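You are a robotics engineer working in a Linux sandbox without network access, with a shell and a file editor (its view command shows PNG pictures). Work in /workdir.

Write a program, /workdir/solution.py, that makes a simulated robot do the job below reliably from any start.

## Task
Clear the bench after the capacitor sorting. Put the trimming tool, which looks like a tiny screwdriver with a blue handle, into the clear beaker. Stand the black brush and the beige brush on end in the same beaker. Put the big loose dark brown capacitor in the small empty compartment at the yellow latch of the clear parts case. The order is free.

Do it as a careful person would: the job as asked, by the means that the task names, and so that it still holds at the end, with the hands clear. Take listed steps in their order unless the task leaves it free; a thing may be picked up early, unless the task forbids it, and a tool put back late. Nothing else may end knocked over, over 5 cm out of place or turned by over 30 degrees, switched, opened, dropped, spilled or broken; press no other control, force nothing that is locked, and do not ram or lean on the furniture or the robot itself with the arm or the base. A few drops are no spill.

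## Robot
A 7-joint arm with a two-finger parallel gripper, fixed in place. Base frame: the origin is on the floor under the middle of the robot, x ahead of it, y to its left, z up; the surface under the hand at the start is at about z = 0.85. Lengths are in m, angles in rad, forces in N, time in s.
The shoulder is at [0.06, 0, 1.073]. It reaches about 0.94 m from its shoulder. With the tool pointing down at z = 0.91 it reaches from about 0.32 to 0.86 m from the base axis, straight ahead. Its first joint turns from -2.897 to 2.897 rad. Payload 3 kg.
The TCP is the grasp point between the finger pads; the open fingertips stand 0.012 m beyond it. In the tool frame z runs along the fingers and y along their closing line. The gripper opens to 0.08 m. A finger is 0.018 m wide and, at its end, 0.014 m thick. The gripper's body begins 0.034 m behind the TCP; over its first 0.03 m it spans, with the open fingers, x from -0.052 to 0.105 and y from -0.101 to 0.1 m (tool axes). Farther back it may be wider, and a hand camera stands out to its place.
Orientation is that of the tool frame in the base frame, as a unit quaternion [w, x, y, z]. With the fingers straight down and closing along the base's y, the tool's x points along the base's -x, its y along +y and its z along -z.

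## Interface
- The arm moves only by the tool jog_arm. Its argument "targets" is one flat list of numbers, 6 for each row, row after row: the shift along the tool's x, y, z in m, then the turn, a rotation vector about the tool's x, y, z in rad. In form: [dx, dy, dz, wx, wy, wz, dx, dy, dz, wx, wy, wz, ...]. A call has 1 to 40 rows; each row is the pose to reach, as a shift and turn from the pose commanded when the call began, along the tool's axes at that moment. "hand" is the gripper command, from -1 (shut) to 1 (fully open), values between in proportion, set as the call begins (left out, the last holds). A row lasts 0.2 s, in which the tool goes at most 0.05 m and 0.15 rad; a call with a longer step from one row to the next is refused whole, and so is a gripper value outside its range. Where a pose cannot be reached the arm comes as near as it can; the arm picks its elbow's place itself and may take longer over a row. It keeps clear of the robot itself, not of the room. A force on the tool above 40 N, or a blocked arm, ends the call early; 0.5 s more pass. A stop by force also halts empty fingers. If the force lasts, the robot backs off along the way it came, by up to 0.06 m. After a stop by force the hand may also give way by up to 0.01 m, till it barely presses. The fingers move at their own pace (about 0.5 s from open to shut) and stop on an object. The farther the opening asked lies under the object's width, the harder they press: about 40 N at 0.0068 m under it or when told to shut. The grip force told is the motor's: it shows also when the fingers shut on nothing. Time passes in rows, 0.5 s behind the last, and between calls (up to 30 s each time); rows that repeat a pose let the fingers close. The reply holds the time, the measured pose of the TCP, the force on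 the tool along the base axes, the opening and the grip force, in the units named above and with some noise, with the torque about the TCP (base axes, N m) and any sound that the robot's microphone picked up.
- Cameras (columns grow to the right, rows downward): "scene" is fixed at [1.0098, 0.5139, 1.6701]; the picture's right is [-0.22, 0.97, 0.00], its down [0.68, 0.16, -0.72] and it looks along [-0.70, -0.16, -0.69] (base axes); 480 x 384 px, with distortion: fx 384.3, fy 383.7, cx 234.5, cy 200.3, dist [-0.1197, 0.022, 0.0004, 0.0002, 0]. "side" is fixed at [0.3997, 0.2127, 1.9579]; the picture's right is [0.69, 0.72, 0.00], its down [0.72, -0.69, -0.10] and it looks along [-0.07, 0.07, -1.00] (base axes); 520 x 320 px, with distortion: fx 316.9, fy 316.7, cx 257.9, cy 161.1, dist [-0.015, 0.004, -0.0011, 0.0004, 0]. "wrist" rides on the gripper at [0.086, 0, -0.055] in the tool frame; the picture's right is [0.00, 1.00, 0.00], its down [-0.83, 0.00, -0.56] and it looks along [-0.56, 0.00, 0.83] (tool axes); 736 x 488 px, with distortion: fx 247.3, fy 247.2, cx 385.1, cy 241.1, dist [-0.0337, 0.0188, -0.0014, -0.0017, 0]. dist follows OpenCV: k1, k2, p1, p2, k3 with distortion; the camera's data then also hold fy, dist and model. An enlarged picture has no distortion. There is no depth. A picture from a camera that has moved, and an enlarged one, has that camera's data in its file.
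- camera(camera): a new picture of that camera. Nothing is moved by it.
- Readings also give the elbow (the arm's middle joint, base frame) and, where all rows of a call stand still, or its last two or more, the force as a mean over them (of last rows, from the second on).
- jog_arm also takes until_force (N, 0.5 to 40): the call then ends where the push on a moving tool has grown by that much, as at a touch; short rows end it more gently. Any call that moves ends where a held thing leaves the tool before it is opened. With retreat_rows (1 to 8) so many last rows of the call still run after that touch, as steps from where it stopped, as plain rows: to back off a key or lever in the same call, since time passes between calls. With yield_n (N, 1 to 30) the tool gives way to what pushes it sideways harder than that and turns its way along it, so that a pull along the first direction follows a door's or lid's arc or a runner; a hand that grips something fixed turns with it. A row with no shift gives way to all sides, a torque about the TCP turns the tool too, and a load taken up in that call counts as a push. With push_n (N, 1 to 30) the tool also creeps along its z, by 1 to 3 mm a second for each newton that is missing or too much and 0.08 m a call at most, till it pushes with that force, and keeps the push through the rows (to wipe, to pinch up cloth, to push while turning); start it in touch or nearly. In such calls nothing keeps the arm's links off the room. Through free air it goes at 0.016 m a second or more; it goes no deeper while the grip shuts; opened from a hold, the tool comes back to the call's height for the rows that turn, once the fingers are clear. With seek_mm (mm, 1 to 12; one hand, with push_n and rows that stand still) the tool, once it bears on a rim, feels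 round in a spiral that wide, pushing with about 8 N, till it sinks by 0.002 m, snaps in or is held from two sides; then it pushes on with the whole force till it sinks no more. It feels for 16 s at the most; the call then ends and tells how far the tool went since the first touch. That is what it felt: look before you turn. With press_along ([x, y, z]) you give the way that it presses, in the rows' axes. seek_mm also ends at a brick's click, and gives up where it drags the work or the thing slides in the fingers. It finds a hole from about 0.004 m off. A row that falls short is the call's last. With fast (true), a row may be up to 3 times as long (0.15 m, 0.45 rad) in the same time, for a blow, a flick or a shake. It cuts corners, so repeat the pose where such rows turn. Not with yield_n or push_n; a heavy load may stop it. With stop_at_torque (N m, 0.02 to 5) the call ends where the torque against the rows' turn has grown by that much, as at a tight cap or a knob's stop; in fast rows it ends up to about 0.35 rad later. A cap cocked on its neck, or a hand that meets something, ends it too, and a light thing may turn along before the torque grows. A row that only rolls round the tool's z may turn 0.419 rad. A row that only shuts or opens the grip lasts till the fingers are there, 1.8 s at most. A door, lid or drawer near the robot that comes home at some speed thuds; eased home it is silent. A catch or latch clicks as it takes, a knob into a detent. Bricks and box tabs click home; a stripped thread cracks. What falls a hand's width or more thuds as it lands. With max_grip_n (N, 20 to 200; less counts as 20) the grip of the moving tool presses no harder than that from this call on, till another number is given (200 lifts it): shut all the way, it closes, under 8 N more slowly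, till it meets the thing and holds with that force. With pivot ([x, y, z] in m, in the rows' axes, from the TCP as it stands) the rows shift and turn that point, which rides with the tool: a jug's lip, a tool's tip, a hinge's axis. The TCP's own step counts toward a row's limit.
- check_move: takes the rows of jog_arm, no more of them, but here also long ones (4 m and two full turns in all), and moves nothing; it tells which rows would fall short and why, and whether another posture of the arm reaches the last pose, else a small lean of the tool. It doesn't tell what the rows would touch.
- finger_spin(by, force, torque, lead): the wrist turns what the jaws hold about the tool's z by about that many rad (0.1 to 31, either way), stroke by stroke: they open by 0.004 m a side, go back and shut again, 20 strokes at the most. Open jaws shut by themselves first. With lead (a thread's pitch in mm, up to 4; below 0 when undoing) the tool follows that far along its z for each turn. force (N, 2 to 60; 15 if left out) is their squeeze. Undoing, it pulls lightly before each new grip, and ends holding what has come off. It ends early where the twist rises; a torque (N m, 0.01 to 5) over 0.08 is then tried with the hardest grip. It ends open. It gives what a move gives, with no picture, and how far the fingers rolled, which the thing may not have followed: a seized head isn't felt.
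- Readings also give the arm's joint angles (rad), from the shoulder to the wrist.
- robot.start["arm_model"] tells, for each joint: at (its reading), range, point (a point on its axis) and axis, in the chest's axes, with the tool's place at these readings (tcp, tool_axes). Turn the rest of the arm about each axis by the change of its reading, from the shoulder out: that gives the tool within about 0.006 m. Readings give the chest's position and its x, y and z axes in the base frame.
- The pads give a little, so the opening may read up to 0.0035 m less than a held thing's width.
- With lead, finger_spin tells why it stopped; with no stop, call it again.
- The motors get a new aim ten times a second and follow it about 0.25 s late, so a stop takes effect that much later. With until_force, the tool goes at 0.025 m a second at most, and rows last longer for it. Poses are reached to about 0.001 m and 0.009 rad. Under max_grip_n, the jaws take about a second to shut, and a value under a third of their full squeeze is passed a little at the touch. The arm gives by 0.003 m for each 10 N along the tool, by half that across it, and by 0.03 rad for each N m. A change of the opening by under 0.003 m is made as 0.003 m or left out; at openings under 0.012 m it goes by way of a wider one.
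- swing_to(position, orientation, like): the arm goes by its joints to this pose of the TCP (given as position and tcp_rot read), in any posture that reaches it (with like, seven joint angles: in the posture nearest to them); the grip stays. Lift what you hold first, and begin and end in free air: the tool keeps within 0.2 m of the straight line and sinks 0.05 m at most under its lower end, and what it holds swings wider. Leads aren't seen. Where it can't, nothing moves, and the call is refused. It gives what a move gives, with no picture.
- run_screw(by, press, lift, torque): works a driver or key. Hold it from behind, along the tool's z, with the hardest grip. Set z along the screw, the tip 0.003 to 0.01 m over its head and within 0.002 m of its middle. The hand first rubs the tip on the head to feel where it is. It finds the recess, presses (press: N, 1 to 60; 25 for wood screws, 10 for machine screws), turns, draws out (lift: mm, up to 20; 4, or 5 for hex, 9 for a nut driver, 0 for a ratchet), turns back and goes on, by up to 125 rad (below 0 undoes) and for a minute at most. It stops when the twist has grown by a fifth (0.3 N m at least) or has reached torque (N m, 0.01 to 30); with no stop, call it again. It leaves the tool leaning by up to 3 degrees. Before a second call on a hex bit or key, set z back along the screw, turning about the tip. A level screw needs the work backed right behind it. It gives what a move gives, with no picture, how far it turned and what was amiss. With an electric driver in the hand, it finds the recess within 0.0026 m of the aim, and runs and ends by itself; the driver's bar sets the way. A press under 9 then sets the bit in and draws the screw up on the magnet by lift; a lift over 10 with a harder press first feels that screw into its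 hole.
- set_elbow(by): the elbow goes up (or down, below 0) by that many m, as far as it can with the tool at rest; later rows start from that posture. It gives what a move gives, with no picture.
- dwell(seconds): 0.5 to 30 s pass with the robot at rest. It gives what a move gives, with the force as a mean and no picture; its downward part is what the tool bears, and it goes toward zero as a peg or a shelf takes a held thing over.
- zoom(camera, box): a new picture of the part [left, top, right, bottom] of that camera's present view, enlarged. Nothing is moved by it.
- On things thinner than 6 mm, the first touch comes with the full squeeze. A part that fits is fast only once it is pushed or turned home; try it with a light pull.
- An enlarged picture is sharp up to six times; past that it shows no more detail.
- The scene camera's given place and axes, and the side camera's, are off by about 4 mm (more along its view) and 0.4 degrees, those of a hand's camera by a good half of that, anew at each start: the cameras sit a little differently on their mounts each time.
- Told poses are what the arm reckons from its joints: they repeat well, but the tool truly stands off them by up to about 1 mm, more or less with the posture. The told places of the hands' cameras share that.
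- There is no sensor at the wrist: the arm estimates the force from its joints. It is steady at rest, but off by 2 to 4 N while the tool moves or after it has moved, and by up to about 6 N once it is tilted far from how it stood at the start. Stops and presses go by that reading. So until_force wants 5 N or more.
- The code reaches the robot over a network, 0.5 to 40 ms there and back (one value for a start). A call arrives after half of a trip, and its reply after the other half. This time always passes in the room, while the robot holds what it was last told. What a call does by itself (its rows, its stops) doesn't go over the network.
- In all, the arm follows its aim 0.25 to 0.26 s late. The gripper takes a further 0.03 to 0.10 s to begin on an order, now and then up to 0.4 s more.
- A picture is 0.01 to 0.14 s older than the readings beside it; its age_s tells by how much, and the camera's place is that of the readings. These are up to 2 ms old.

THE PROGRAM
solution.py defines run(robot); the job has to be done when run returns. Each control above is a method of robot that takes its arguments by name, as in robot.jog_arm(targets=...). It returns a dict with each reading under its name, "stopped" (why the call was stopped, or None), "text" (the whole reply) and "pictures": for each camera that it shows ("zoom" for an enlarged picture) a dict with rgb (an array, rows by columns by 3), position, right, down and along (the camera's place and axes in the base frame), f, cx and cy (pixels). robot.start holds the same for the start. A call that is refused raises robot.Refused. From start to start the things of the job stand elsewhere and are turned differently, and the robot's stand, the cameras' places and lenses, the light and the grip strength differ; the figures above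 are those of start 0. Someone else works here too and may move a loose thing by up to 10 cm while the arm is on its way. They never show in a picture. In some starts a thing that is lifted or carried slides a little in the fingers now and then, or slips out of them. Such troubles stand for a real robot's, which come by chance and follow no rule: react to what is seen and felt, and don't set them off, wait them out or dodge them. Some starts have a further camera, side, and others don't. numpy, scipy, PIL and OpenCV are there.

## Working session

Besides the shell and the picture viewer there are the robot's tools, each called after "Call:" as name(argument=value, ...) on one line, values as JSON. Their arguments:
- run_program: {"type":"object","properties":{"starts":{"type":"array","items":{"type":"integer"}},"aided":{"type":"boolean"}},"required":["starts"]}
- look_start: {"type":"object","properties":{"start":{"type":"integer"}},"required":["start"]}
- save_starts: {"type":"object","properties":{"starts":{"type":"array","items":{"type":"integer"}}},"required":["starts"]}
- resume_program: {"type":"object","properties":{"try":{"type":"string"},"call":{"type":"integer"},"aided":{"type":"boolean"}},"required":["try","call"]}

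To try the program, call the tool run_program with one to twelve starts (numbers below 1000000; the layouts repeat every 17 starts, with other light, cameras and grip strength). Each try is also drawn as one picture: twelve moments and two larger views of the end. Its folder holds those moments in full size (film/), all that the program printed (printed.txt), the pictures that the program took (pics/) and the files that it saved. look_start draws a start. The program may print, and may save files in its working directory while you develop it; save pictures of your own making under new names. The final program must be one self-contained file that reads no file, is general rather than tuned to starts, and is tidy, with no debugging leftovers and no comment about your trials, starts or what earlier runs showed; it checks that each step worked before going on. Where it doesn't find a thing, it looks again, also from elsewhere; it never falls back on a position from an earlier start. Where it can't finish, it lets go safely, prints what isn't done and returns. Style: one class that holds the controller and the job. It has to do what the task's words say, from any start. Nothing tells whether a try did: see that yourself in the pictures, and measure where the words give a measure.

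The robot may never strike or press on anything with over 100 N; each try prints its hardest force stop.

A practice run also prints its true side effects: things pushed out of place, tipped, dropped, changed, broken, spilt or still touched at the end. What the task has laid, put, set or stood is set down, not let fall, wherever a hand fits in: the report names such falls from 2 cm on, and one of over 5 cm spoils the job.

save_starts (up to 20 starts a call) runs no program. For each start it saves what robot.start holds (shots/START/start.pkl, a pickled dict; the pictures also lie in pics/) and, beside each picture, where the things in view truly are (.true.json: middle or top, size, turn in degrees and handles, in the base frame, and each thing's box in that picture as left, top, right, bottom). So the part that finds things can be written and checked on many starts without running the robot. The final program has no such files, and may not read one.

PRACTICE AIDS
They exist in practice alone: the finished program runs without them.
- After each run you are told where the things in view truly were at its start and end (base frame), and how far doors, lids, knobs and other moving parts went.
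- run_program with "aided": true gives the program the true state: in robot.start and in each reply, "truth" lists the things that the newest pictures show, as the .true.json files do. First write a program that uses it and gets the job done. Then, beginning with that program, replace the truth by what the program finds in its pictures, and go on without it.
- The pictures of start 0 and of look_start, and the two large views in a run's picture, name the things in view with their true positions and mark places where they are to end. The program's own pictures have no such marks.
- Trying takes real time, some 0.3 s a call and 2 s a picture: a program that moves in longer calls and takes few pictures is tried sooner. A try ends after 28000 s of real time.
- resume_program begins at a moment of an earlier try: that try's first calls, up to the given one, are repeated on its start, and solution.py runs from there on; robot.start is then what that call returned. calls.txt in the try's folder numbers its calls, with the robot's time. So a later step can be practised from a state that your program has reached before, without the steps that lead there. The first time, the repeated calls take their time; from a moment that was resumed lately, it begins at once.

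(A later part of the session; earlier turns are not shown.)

View /tmp/a.png

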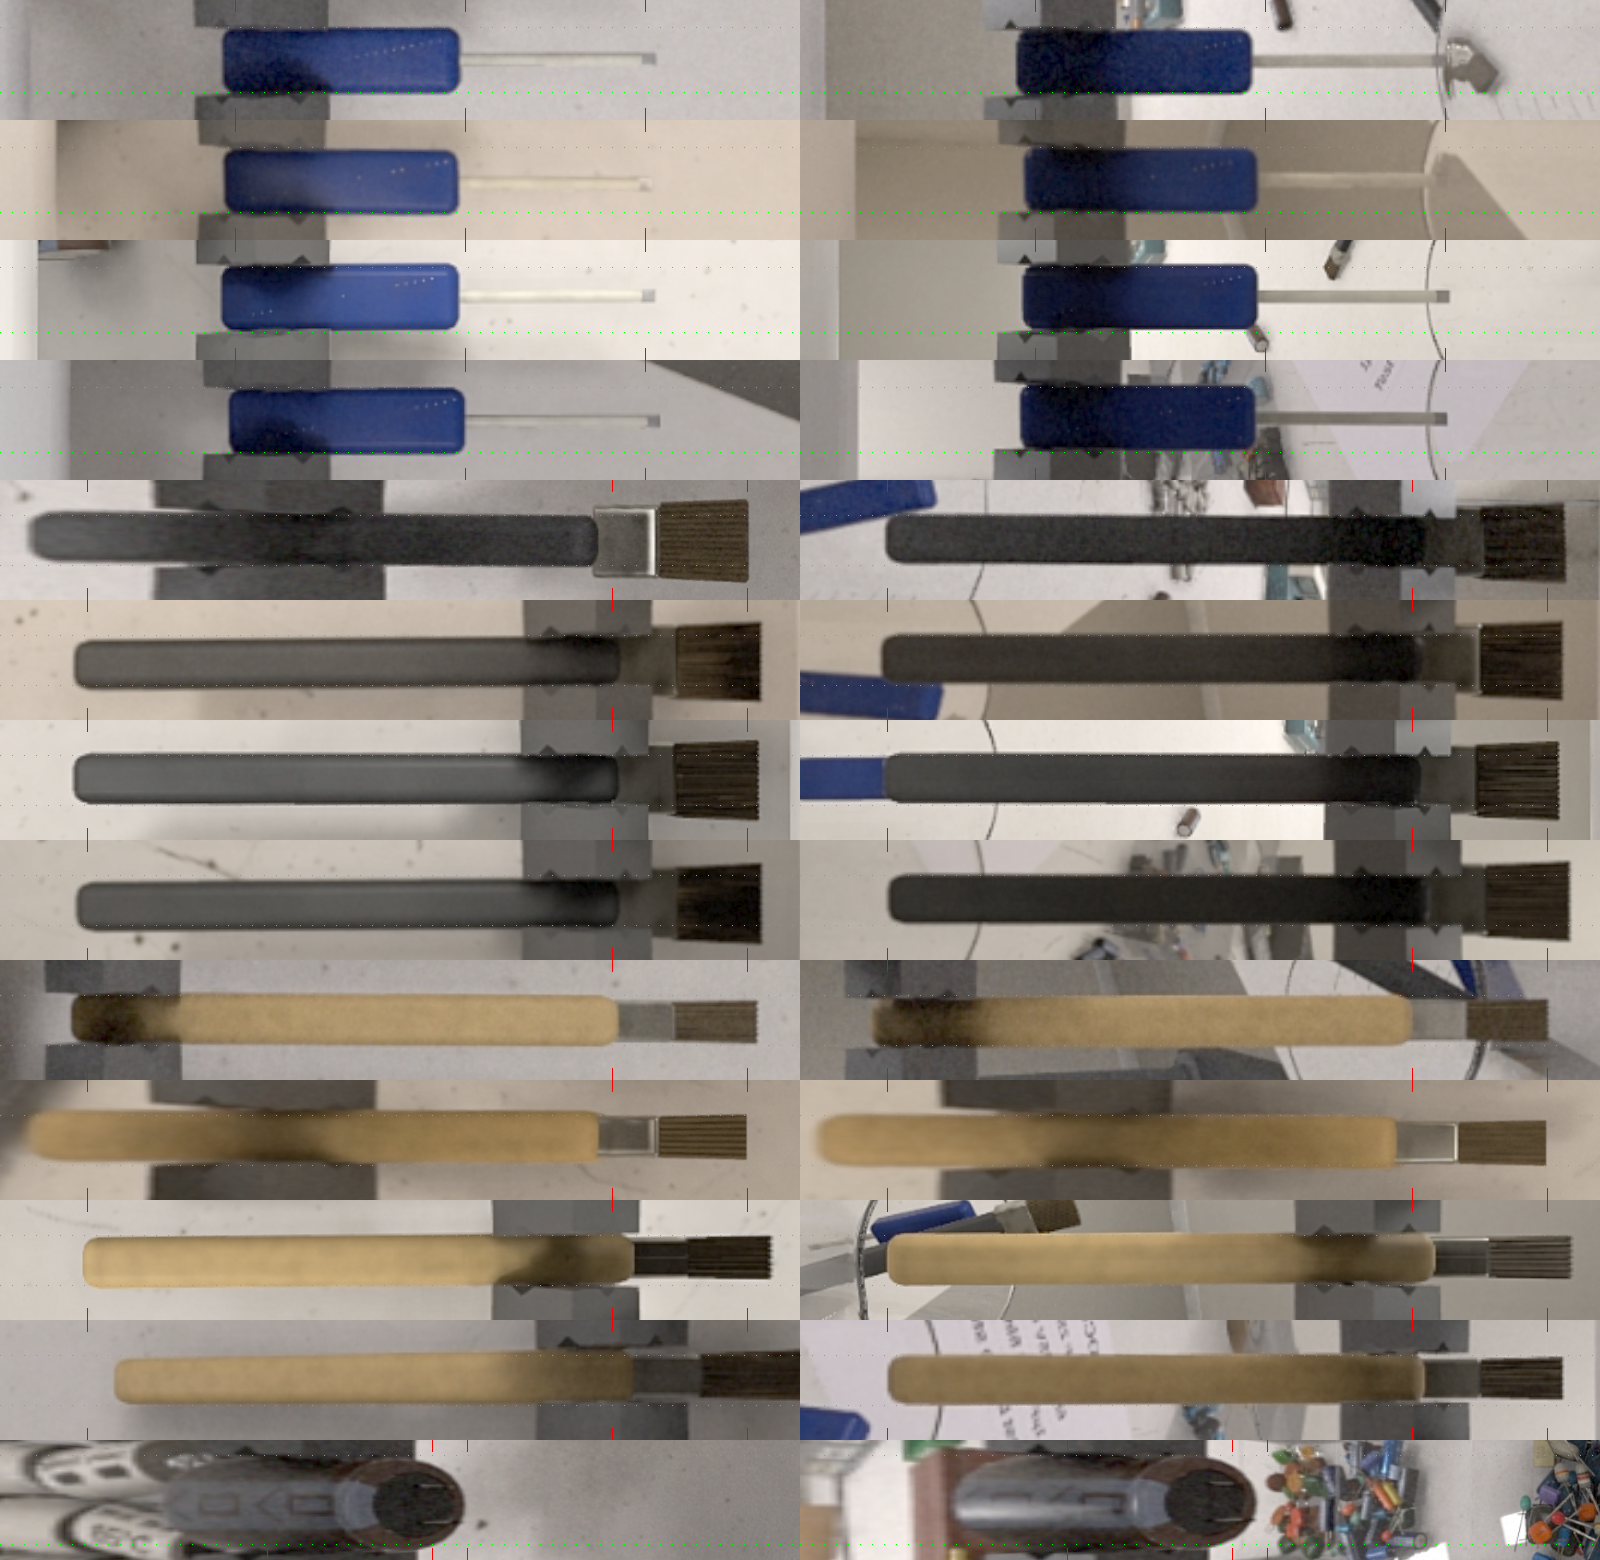

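```bash
cd /workdir && wc dev/final.py && sed -n 1,420p dev/final.py
```

```text
  803  4819 43255 dev/final.py
"""Clears the bench: tool and brushes into the beaker, the big capacitor into the parts case.

A pose is [x, y, z, yaw, tilt]: the tool's x heads along yaw and is raised by tilt.
A rod is taken with the hand tilted one way and stood up by tilting the hand the other way.
"""
import itertools

import cv2
import numpy as np
from scipy import ndimage
from scipy.spatial.transform import Rotation

BENCH = 0.85
UP = np.array([0.0, 0.0, 1.0])
RISE = np.array([0.0, 0.0, 1.0, 0.0, 0.0])
SHOULDER = np.array([0.06, 0.0, 1.073])
CAMERA = np.array([0.086, 0.0, -0.055])
PAD_CORNER = (0.0085, 0.0095, -0.006)
WRIST_RANGE = (-2.1, 3.6)
MAP_HALF, MAP_CELL = 1.1, 0.001

RIM_Z, RIM_RADIUS, BEAKER_FLOOR = BENCH + 0.094, 0.0345, BENCH + 0.003
LATCH_Z, CASE_FLOOR = BENCH + 0.0613, BENCH + 0.002

TOOL, BLACK, BEIGE, CAPACITOR = "trimming tool", "black brush", "beige brush", "capacitor"
BEAKER, LATCH = "beaker", "latch"
# Lengths count from the middle of the handle or can toward the blade, bristles or leads.
# down: which way the end lies that goes in first; grips: where the fingers may take hold.
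BRUSH = dict(half=0.0525, tip=0.0795, radius=0.005, rest=0.005, tip_radius=0.007, down=-1, grips=(0.0445, 0.038))
THINGS = {
    TOOL: dict(colour="blue", half=0.023, tip=0.059, radius=0.0065, rest=0.0045, tip_radius=0.0015, down=1, grips=(-0.013,)),
    BLACK: dict(BRUSH, colour="black"),
    BEIGE: dict(BRUSH, colour="tan"),
    CAPACITOR: dict(colour="lump", half=0.0165, tip=0.0235, radius=0.009, rest=0.009, tip_radius=0.004, down=-1, grips=(0.0,)),
}
SURE = {TOOL: 0.55, BLACK: 0.62, BEIGE: 0.5, CAPACITOR: 0.62, BEAKER: 0.42, LATCH: 0.6}


class BenchJob:
    def __init__(self, robot):
        self.robot = robot
        self.now = robot.start
        self.rng = np.random.default_rng(0)
        self.yaw = self.azimuth(self.now["position"]) + np.pi - self.now["joint angles"][6]
        self.mount = np.zeros(3)
        self.known = {}
        self.stowed = {}
        self.held = None
        self.bench_cells = self.grid([0, 0], MAP_HALF, 0.004, BENCH)
        self.bareness = np.full(self.bench_cells.shape[:2], -1.0, np.float32)

    # Geometry

    @staticmethod
    def heading(angle):
        return np.stack([np.cos(angle), np.sin(angle), 0 * angle], -1)

    @staticmethod
    def azimuth(point):
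        return np.arctan2(point[1] - SHOULDER[1], point[0] - SHOULDER[0])

    @staticmethod
    def apart(a, b):
        return np.linalg.norm((np.asarray(a)[..., :2] - np.asarray(b)[..., :2]), axis=-1)

    @staticmethod
    def frame(yaw, tilt):
        c, s, ct, st = np.cos(yaw), np.sin(yaw), np.cos(tilt), np.sin(tilt)
        x = np.stack([c * ct, s * ct, st], -1)
        z = np.stack([c * st, s * st, -ct], -1)
        return np.stack([x, np.cross(z, x), z], -1)

    @staticmethod
    def grid(centre, half, step, z):
        ticks = np.arange(-half, half + step / 2, step)
        return np.stack(np.broadcast_arrays(centre[0] + ticks[:, None], centre[1] + ticks, z), -1)

    def yaws(self, point, direction):
        """The headings along a direction that the wrist can turn to over a point."""
        neutral = self.azimuth(point) + np.pi
        turn = (np.arctan2(direction[1], direction[0]) - neutral - WRIST_RANGE[0]) % (2 * np.pi) + WRIST_RANGE[0]
        return [neutral + turn] if turn < WRIST_RANGE[1] else []

    @staticmethod
    def finger_parts(width):
        """Eight corners for each convex piece of the two fingers, in the tool frame."""
        sections = [(0.009, 0, 0.0145, 0.012), (0.009, 0, 0.0145, -0.005),
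                    (0.0105, 0.011, 0.0255, -0.022), (0.0105, 0.011, 0.0255, -0.034)]
        return np.array([[(x, side * (width / 2 + y), z) for half, inner, outer, z in sections[i:i + 2]
                          for x in (-half, half) for y in (inner, outer)] for side in (1, -1) for i in range(3)])

    @staticmethod
    def skin(corners, step):
        """Points on the faces of a six-sided solid."""
        corners = np.reshape(corners, (2, 2, 2, 3))
        counts = [int(np.linalg.norm(np.diff(corners, axis=i), axis=-1).max() / step) + 2 for i in range(3)]
        weights = [np.linspace([1, 0], [0, 1], n) for n in counts]
        points = np.einsum("ai,bj,ck,ijkx->abcx", *weights, corners)
        outer = np.ones(counts, bool)
        outer[1:-1, 1:-1, 1:-1] = False
        return points[outer]

    def hand_points(self, width):
        """Fingers, body, camera and wrist as points in the tool frame."""
        boxes = [((-0.021, 0.021), (-0.102, 0.102), (-0.045, -0.034), 0.005),
                 ((-0.028, 0.028), (-0.104, 0.104), (-0.125, -0.045), 0.008),
                 ((-0.052, -0.030), (-0.017, 0.017), (-0.083, -0.045), 0.006),
                 ((0.074, 0.109), (-0.016, 0.016), (-0.084, -0.048), 0.006),
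                 ((0.030, 0.080), (-0.012, 0.012), (-0.100, -0.068), 0.008),
                 ((-0.075, 0.045), (-0.075, 0.045), (-0.150, -0.105), 0.015)]
        points = [self.skin(part, 0.004) for part in self.finger_parts(width)]
        points += [self.skin(list(itertools.product(x, y, z)), step) for x, y, z, step in boxes]
        ring = self.heading(np.arange(0, 2 * np.pi, 0.13))
        points += [ring * (0.1 + 0.06 * np.sin(a)) + UP * (0.06 * np.cos(a) - 0.207) for a in (0, 0.5, 1.0, 1.5)]
        return np.vstack(points)

    def thing_points(self, name, pose, step=0.003):
        shape, along = THINGS[name], pose["along"]
        side = np.cross(along, UP + [0.01, 0.02, 0])
        side /= np.linalg.norm(side)
        angles = np.arange(0, 2 * np.pi, step / 0.006)
        ring = np.outer(np.cos(angles), side) + np.outer(np.sin(angles), np.cross(along, side))
        lengths = np.linspace(-shape["half"], shape["tip"], int((shape["half"] + shape["tip"]) / step) + 1)
        radii = np.where(lengths > shape["half"], shape["tip_radius"], shape["radius"])
        return (pose["centre"] + lengths[:, None, None] * along + radii[:, None, None] * ring).reshape(-1, 3)

    def load_points(self, width):
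        points = self.hand_points(width)
        return np.vstack([points, self.thing_points(self.held["name"], self.held)]) if self.held else points

    # The room as a height map

    def relief(self, margin, without=None):
        """Height of whatever stands at each millimetre of the bench, widened by a margin."""
        def cell(points):
            return np.round((np.asarray(points)[..., 1::-1] + MAP_HALF) / MAP_CELL).astype(np.int32)

        def rectangle(origin, along, lengths, half_width):
            across = np.cross(UP, along) * half_width
            return cell([origin + along * lengths[i] + across * side for i, side in ((0, 1), (1, 1), (1, -1), (0, -1))])

        coarse = self.clutter()
        size = 4 * len(coarse) - 3
        ground = cv2.resize(coarse, (size, size), interpolation=cv2.INTER_NEAREST)
        for name, pose in self.known.items():
            if name in THINGS:
                shape = THINGS[name]
                outline = rectangle(pose["centre"], pose["along"], (-shape["half"] - 0.008, shape["tip"] + 0.008), shape["radius"] + 0.008)
                cv2.fillConvexPoly(ground, outline, BENCH)
        if LATCH in self.known:
            edge, inward = self.known[LATCH]["centre"], self.known[LATCH]["along"]
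            cv2.fillConvexPoly(ground, rectangle(edge, inward, (-0.004, 0.26), 0.165), LATCH_Z)
            cv2.fillConvexPoly(ground, rectangle(edge, inward, (-0.02, 0), 0.033), LATCH_Z)
            cv2.fillConvexPoly(ground, rectangle(edge, inward, (0.001, 0.069), 0.0295), CASE_FLOOR)
        solids = [self.thing_points(name, pose, 0.001) for name, pose in {**self.known, **self.stowed}.items()
                  if name in THINGS and name not in (without, CAPACITOR if CAPACITOR in self.stowed else None)]
        if BEAKER in self.known:
            middle = tuple(cell(self.known[BEAKER]["centre"]).tolist())
            cv2.circle(ground, middle, 39, RIM_Z + 0.001, -1)
            cv2.circle(ground, middle, 32, BEAKER_FLOOR, -1)
        for points in solids:
            index = np.clip(cell(points), 0, size - 1)
            np.maximum.at(ground, (index[:, 1], index[:, 0]), points[:, 2])
        cv2.fillConvexPoly(ground, rectangle(np.zeros(3), -self.heading(0.0), (0.08, 0.4), 0.3), 2.0)
        return cv2.dilate(ground, self.disc(2 * margin / MAP_CELL) if margin < 0.008 else np.ones((int(2 * margin / MAP_CELL) | 1,) * 2))

    def bench_top(self):
        """Mask of the bench's top: the hull of the largest bright, plain area."""
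        bright = cv2.morphologyEx((self.bareness > 0.78).astype(np.uint8), cv2.MORPH_OPEN, self.disc(7))
        outlines = cv2.findContours(bright, cv2.RETR_EXTERNAL, cv2.CHAIN_APPROX_SIMPLE)[0]
        top = np.zeros_like(bright)
        return cv2.fillConvexPoly(top, cv2.convexHull(max(outlines, key=cv2.contourArea)), 1) if outlines else top

    def clutter(self):
        """Bench never seen bare carries something: small spots and the heaps by the case are low, the rest tall."""
        taken = cv2.erode(self.bench_top(), self.disc(5)) & (self.bareness >= 0) & (self.bareness < 0.5)
        taken = cv2.morphologyEx(taken, cv2.MORPH_OPEN, self.disc(3))
        heights = np.float32(BENCH + 0.02 * taken)
        heights[cv2.morphologyEx(taken, cv2.MORPH_OPEN, self.disc(11)) > 0] = BENCH + 0.16
        if LATCH in self.known:
            heights[(taken > 0) & (self.apart(self.bench_cells, self.known[LATCH]["centre"]) < 0.36)] = BENCH + 0.038
        return heights

    def chart(self, view):
        near = self.apart(self.bench_cells, view["eye"]) < 1.6 * (view["eye"][2] - BENCH)
        seen = near & (self.sample(view, "seen", self.bench_cells) > 0.9)
        self.bareness[seen] = np.maximum(self.bareness, self.sample(view, "bare", self.bench_cells))[seen]

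    @staticmethod
    def lowest(ground, places, points):
        """How low the TCP may sink at each place, with these points riding on it."""
        at = ((np.atleast_2d(places)[:, None, 1::-1] + MAP_HALF) / MAP_CELL).astype(np.float32) + (points[:, 1::-1] / MAP_CELL).astype(np.float32)
        return (cv2.remap(ground, at, None, cv2.INTER_NEAREST, borderMode=cv2.BORDER_REPLICATE) - points[:, 2].astype(np.float32)).max(1)

    # Motion

    def tool(self):
        w, x, y, z = self.now["tcp_rot"]
        return np.array(self.now["position"]), Rotation.from_quat([x, y, z, w]).as_matrix()

    def here(self):
        position, axes = self.tool()
        turn = np.arctan2(axes[0, 1], -axes[1, 1]) - self.yaw
        return np.r_[position, self.yaw + (turn + np.pi) % (2 * np.pi) - np.pi, np.arctan2(axes[2, 0], -axes[2, 2])]

    def rows(self, path):
        position, axes = self.tool()
        turns = Rotation.from_matrix(axes.T @ self.frame(path[:, 3], path[:, 4])).as_rotvec()
        return np.hstack([(path[:, :3] - position) @ axes, turns]).ravel().tolist()

    def steps(self, stops, step, turn):
        stops = np.vstack([self.here(), *stops])
        change = np.diff(stops, axis=0)
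        effort = np.maximum(np.linalg.norm(change[:, :3], axis=1) / step, np.linalg.norm(change[:, 3:], axis=1) / turn)
        marks = np.r_[0, np.cumsum(effort + 1e-6)]
        times = np.linspace(0, marks[-1], int(marks[-1]) + 2)[1:]
        return np.stack([np.interp(times, marks, column) for column in stops.T], 1)

    def move(self, *stops, step=0.03, turn=0.1, **options):
        """Goes through the stops; False if a touch ended the move early."""
        path = self.steps(stops, step, turn)
        for part in np.array_split(path, len(path) // 40 + 1):
            self.yaw = (self.here()[3] + part[-1, 3]) / 2
            self.now = self.robot.jog_arm(targets=self.rows(part), **options)
            self.yaw = self.here()[3]
            self.check_hold()
            if self.now["stopped"]:
                return False
        miss = np.abs(self.here() - path[-1])
        if miss[:3].max() > 0.006 or miss[3:].max() > 0.06:
            raise RuntimeError("the arm fell short of its aim")
        return True

    def check_hold(self):
        if self.held and self.now["width"] < 0.004:
            position, axes = self.tool()
            self.known[self.held["name"]] = dict(centre=position + axes @ self.held["centre"], along=axes @ self.held["along"], fit=0.0)
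            self.held = None
            raise RuntimeError("it slipped from the fingers")

    def grip(self, width):
        self.now = self.robot.jog_arm(targets=[0.0] * 18, hand=float(np.clip(width / 0.04 - 1, -1, 1)))

    def sweep(self, goal, count):
        """Poses from here to the goal on an arc round the shoulder."""
        here = self.here()
        path = np.linspace(here, goal, count)
        angles = np.linspace(self.azimuth(here), self.azimuth(goal), count)
        radii = np.linspace(self.apart(here, SHOULDER), self.apart(goal, SHOULDER), count)
        path[:, :2] = (SHOULDER + radii[:, None] * self.heading(angles))[:, :2]
        return path

    def travel(self, goal, width=None):
        """Goes to a pose in free air, rising over whatever stands on the way."""
        points = self.load_points(max(width or 0, self.now["width"]))
        ground = self.relief(0.012)
        path = self.sweep(goal, 41)
        clearance = 0.02 if self.held else 0.035
        needs = np.array([self.lowest(ground, pose, points @ self.frame(*pose[3:]).T)[0] for pose in path]) + clearance
        if needs.max() > 1.5:
            raise RuntimeError("the way leads past the robot's stand")
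        spans = np.maximum(np.abs(np.arange(41) - np.arange(41)[:, None]) - 2, 0)
        path[:, 2] = np.maximum(path[:, 2], (needs - 0.01 * spans).max(1))
        options = dict(step=0.03, turn=0.1) if self.held else dict(step=0.04, turn=0.13)
        if width is not None:
            options["hand"] = width / 0.04 - 1
        if not ((path[0, 2] < self.here()[2] + 0.003 or self.move(path[0])) and self.move(*path, **options)):
            raise RuntimeError("the arm met something on its way")

    def reaches(self, goal):
        """Whether the arm can go over to a pose and down onto it."""
        path = self.sweep(goal, 12)[1:]
        path[:, 2] = max(self.now["position"][2], goal[2] + 0.1)
        return "would fall short" not in self.robot.check_move(targets=self.rows(np.vstack([path, goal])))

    def strain(self, pose):
        """Grows as a pose folds the arm tight, stretches it out or winds up the wrist."""
        reach = np.linalg.norm(pose[:3] - 0.21 * self.frame(*pose[3:])[:, 2] - SHOULDER)
        turn = abs(pose[3] - self.azimuth(pose) - np.pi - np.mean(WRIST_RANGE))
        return 10 * max(0.38 - reach, reach - 0.72, 0) + max(turn - 1.6, 0) + 0.05 * turn

    def sink(self, goal):
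        """Lowers the hand by feel; returns how far above the goal it ended."""
        if self.here()[2] < goal[2] + 0.015 or self.move(goal + 0.01 * RISE, step=0.005, until_force=6):
            self.move(goal, step=0.002, until_force=6)
        return self.now["position"][2] - goal[2]

    # Pictures

    @staticmethod
    def ramp(value, zero, one):
        return np.clip((value - zero) / (one - zero), 0, 1).astype(np.float32)

    @staticmethod
    def disc(size):
        return cv2.getStructuringElement(cv2.MORPH_ELLIPSE, (int(size) | 1,) * 2)

    @staticmethod
    def pixels(view, points):
        rays = (points - view["eye"]).astype(np.float32) @ view["lens"].T.astype(np.float32)
        return rays[..., :2] / np.maximum(rays[..., 2:], 1e-3)

    def sample(self, view, layer, points):
        at = self.pixels(view, points)
        return cv2.remap(view[layer], at.reshape(len(at), -1, 2), None, cv2.INTER_LINEAR).reshape(at.shape[:-1])

    def look(self):
        return self.digest(self.robot.camera(camera="wrist")["pictures"]["wrist"])

    def digest(self, picture):
        """Undistorts a wrist picture and splits it into layers that depend little on the light."""
        matrix = np.array([[picture["f"], 0, picture["cx"]], [0, picture.get("fy", picture["f"]), picture["cy"]], [0, 0, 1]])
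        rgb = cv2.undistort(picture["rgb"], matrix, np.array(picture.get("dist", np.zeros(5))))
        position, axes = self.tool()
        view = dict(eye=picture["position"] + axes @ self.mount, tcp=position, axes=axes,
                    lens=matrix @ np.array([picture["right"], picture["down"], picture["along"]]))
        seen = np.pad(np.ones(np.subtract(rgb.shape[:2], 6), np.uint8), 3)
        for part in self.finger_parts(self.now["width"]):
            cv2.fillConvexPoly(seen, cv2.convexHull(self.pixels(view, position + part @ axes.T).astype(np.int32)), 0)
        seen[int(self.pixels(view, position + axes @ [0.019, 0, -0.034])[1]):] = 0
        seen = cv2.erode(seen, self.disc(15), borderValue=1)
        smooth = cv2.GaussianBlur(rgb.astype(np.float32), (0, 0), 0.7) + 4
        grey = smooth.mean(2)
        white = np.median(smooth[(seen > 0) & (grey > 0.75 * np.percentile(grey[seen > 0], 93))], 0)
        scale = picture["f"] / max(view["eye"][2] - BENCH, 0.12)
        shade = grey / cv2.morphologyEx(cv2.GaussianBlur(grey, (0, 0), 1.5), cv2.MORPH_CLOSE, np.ones((int(0.05 * scale) | 1,) * 2, np.uint8))
        warm = np.log(smooth[..., 0] / smooth[..., 2] * white[2] / white[0])
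        ramp = self.ramp
        dark = ramp(shade, 0.65, 0.45)
        solid = np.maximum(ramp(shade, 0.68, 0.5), ramp(np.abs(warm), 0.12, 0.28))
        view.update(
            seen=seen.astype(np.float32), grey=grey, shade=shade,
            lump=cv2.morphologyEx(solid, cv2.MORPH_CLOSE, self.disc(0.008 * scale)),
            blue=ramp(-warm, 0.35, 0.7) * ramp(shade, 0.65, 0.5),
            black=dark * ramp(np.abs(warm), 0.4, 0.22),
            brown=dark * ramp(warm, 0.1, 0.3),
            tan=ramp(warm, 0.12, 0.32) * ramp(warm, 1.3, 1.0) * ramp(shade, 0.3, 0.45),
            yellow=ramp(warm, 0.5, 1.1) * ramp(smooth[..., 1] / smooth[..., 0], 0.4, 0.55) * ramp(smooth[..., 0] / white[0], 0.4, 0.6),
            line=ramp(grey / cv2.morphologyEx(grey, cv2.MORPH_CLOSE, self.disc(4 + 0.004 * scale)), 0.95, 0.72),
            bare=(cv2.morphologyEx(solid, cv2.MORPH_CLOSE, self.disc(0.016 * scale)) < 0.3) * grey / white.mean())
        return view

    def climb(self, score, start, spread, rounds=7):
        """Refines a guess by ever narrower random trials."""
        best, spread = np.array(start, float), np.array(spread, float)
        for _ in range(rounds):
            trials = best + self.rng.normal(size=(250, len(best))) * spread
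            trials[0] = best
            best = trials[np.argsort(-score(trials))[:8]].mean(0)
            spread = spread * 0.62
        return best, float(score(best[None])[0])

    def calibrate(self, views):
        """Finds how the camera sits on its mount from the edges of the dark finger pads."""
        x, y, z = PAD_CORNER
        share = np.linspace(0.15, 0.85, 10)[:, None]
        edge = np.vstack([share * [0, 0, 0.016], share * [-2 * x, 0, 0]]) + [x, y + self.now["width"] / 2, z]

        def contrast(shifts):
            total = 0
            for view, offset in itertools.product(views, (0.0003, 0.0006, 0.001, -0.0003, -0.0006, -0.001)):
                points = edge + [0, offset, 0]
                points = np.vstack([points, points * [1, -1, 1]]) - shifts[:, None]
                total += np.sign(offset) * np.log(self.sample(view, "grey", view["tcp"] + points @ view["axes"].T) + 1).mean(1)
            return total / 3 / len(views)

        shift, fit = self.climb(contrast, np.zeros(3), [0.003] * 3, 10)
        if fit > 0.3:
            self.mount = self.mount + shift
            for view in views:
                view["eye"] = view["eye"] + view["axes"] @ shift

    def patch(self, view, layer, centre, along, across, lengths, widths):
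        """Mean of a layer over a small lattice, for each of many poses."""
        s, t = (v.reshape(-1, 1) for v in np.meshgrid(lengths, widths))
        points = centre[:, None] + s * along[:, None] + t * across[:, None]
        seen = self.sample(view, "seen", points)
        return (self.sample(view, layer, points) * seen).sum(1) / np.maximum(seen.sum(1), 0.3 * len(s))

    def likeness(self, view, name, centre, along, step=0.003):
        """How well the picture shows a thing at each of many poses, 1 at best."""
        shape = THINGS[name]
        half, radius, colour = shape["half"], shape["radius"], shape["colour"]
        sight = centre - view["eye"]
        distance = np.linalg.norm(sight, axis=1, keepdims=True)
        across = np.cross(along, sight / distance)
        across /= np.linalg.norm(across, axis=1, keepdims=True) + 1e-9
        end_on = np.abs((along * sight).sum(1, keepdims=True)) / distance
        along = along + np.cross(sight / distance, across) * end_on * 0.7 * radius / half

        def mean(layer, lengths, widths):
            return self.patch(view, layer, centre, along, across, lengths, widths)

        body = np.linspace(0.001 - half, half - 0.001, int(2 * half / step) + 2)
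        inner = np.linspace(0.001 - radius, radius - 0.001, 4)
        outer = radius + np.array([0.0015, 0.004])
        ends, beyond = half - np.array([0.001, 0.003]), half + np.array([0.001, 0.003, 0.006])
        score = 0.75 * (mean(colour, body, inner) - mean(colour, body, np.r_[-outer, outer]))
        if name in (BLACK, BEIGE):
            tuft = mean("brown", half + np.linspace(0.012, 0.026, 5), inner[1:3]) - mean("brown", beyond + 0.027, inner[1:3])
            return score + 0.25 * (mean(colour, -ends, inner) - mean(colour, -beyond, inner) + tuft - 1)
        score += 0.25 * (mean(colour, np.r_[-ends, ends], inner) - mean(colour, np.r_[-beyond, beyond], inner))
        if name == CAPACITOR:
            brown = self.ramp(mean("brown", body, np.linspace(0.002 - radius, radius - 0.002, 7)), 0, 0.15)
            score += (0.1 + 0.3 * self.ramp(distance[:, 0], 0.42, 0.3)) * (brown - 1)
            around = [mean(colour, side * (half + np.array([0.011, 0.015])), inner) for side in (1, -1)]
            around += [mean(colour, body, side * (radius + np.array([0.006, 0.01]))) for side in (1, -1)]
            score -= 0.35 * np.max(around, 0)
        return score

    def find(self, view, name, around, half):
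        """Poses at which the picture shows a thing near a place, the best first."""
        finder = {BEAKER: self.find_rim, LATCH: self.find_latch}.get(name)
        found = finder(view, around, half) if finder else self.find_lying(view, name, around, half)
        return sorted(found, key=lambda pose: -pose["fit"])

    def find_lying(self, view, name, around, half):
        z = BENCH + THINGS[name]["rest"]

        def score(x, step=0.003):
```

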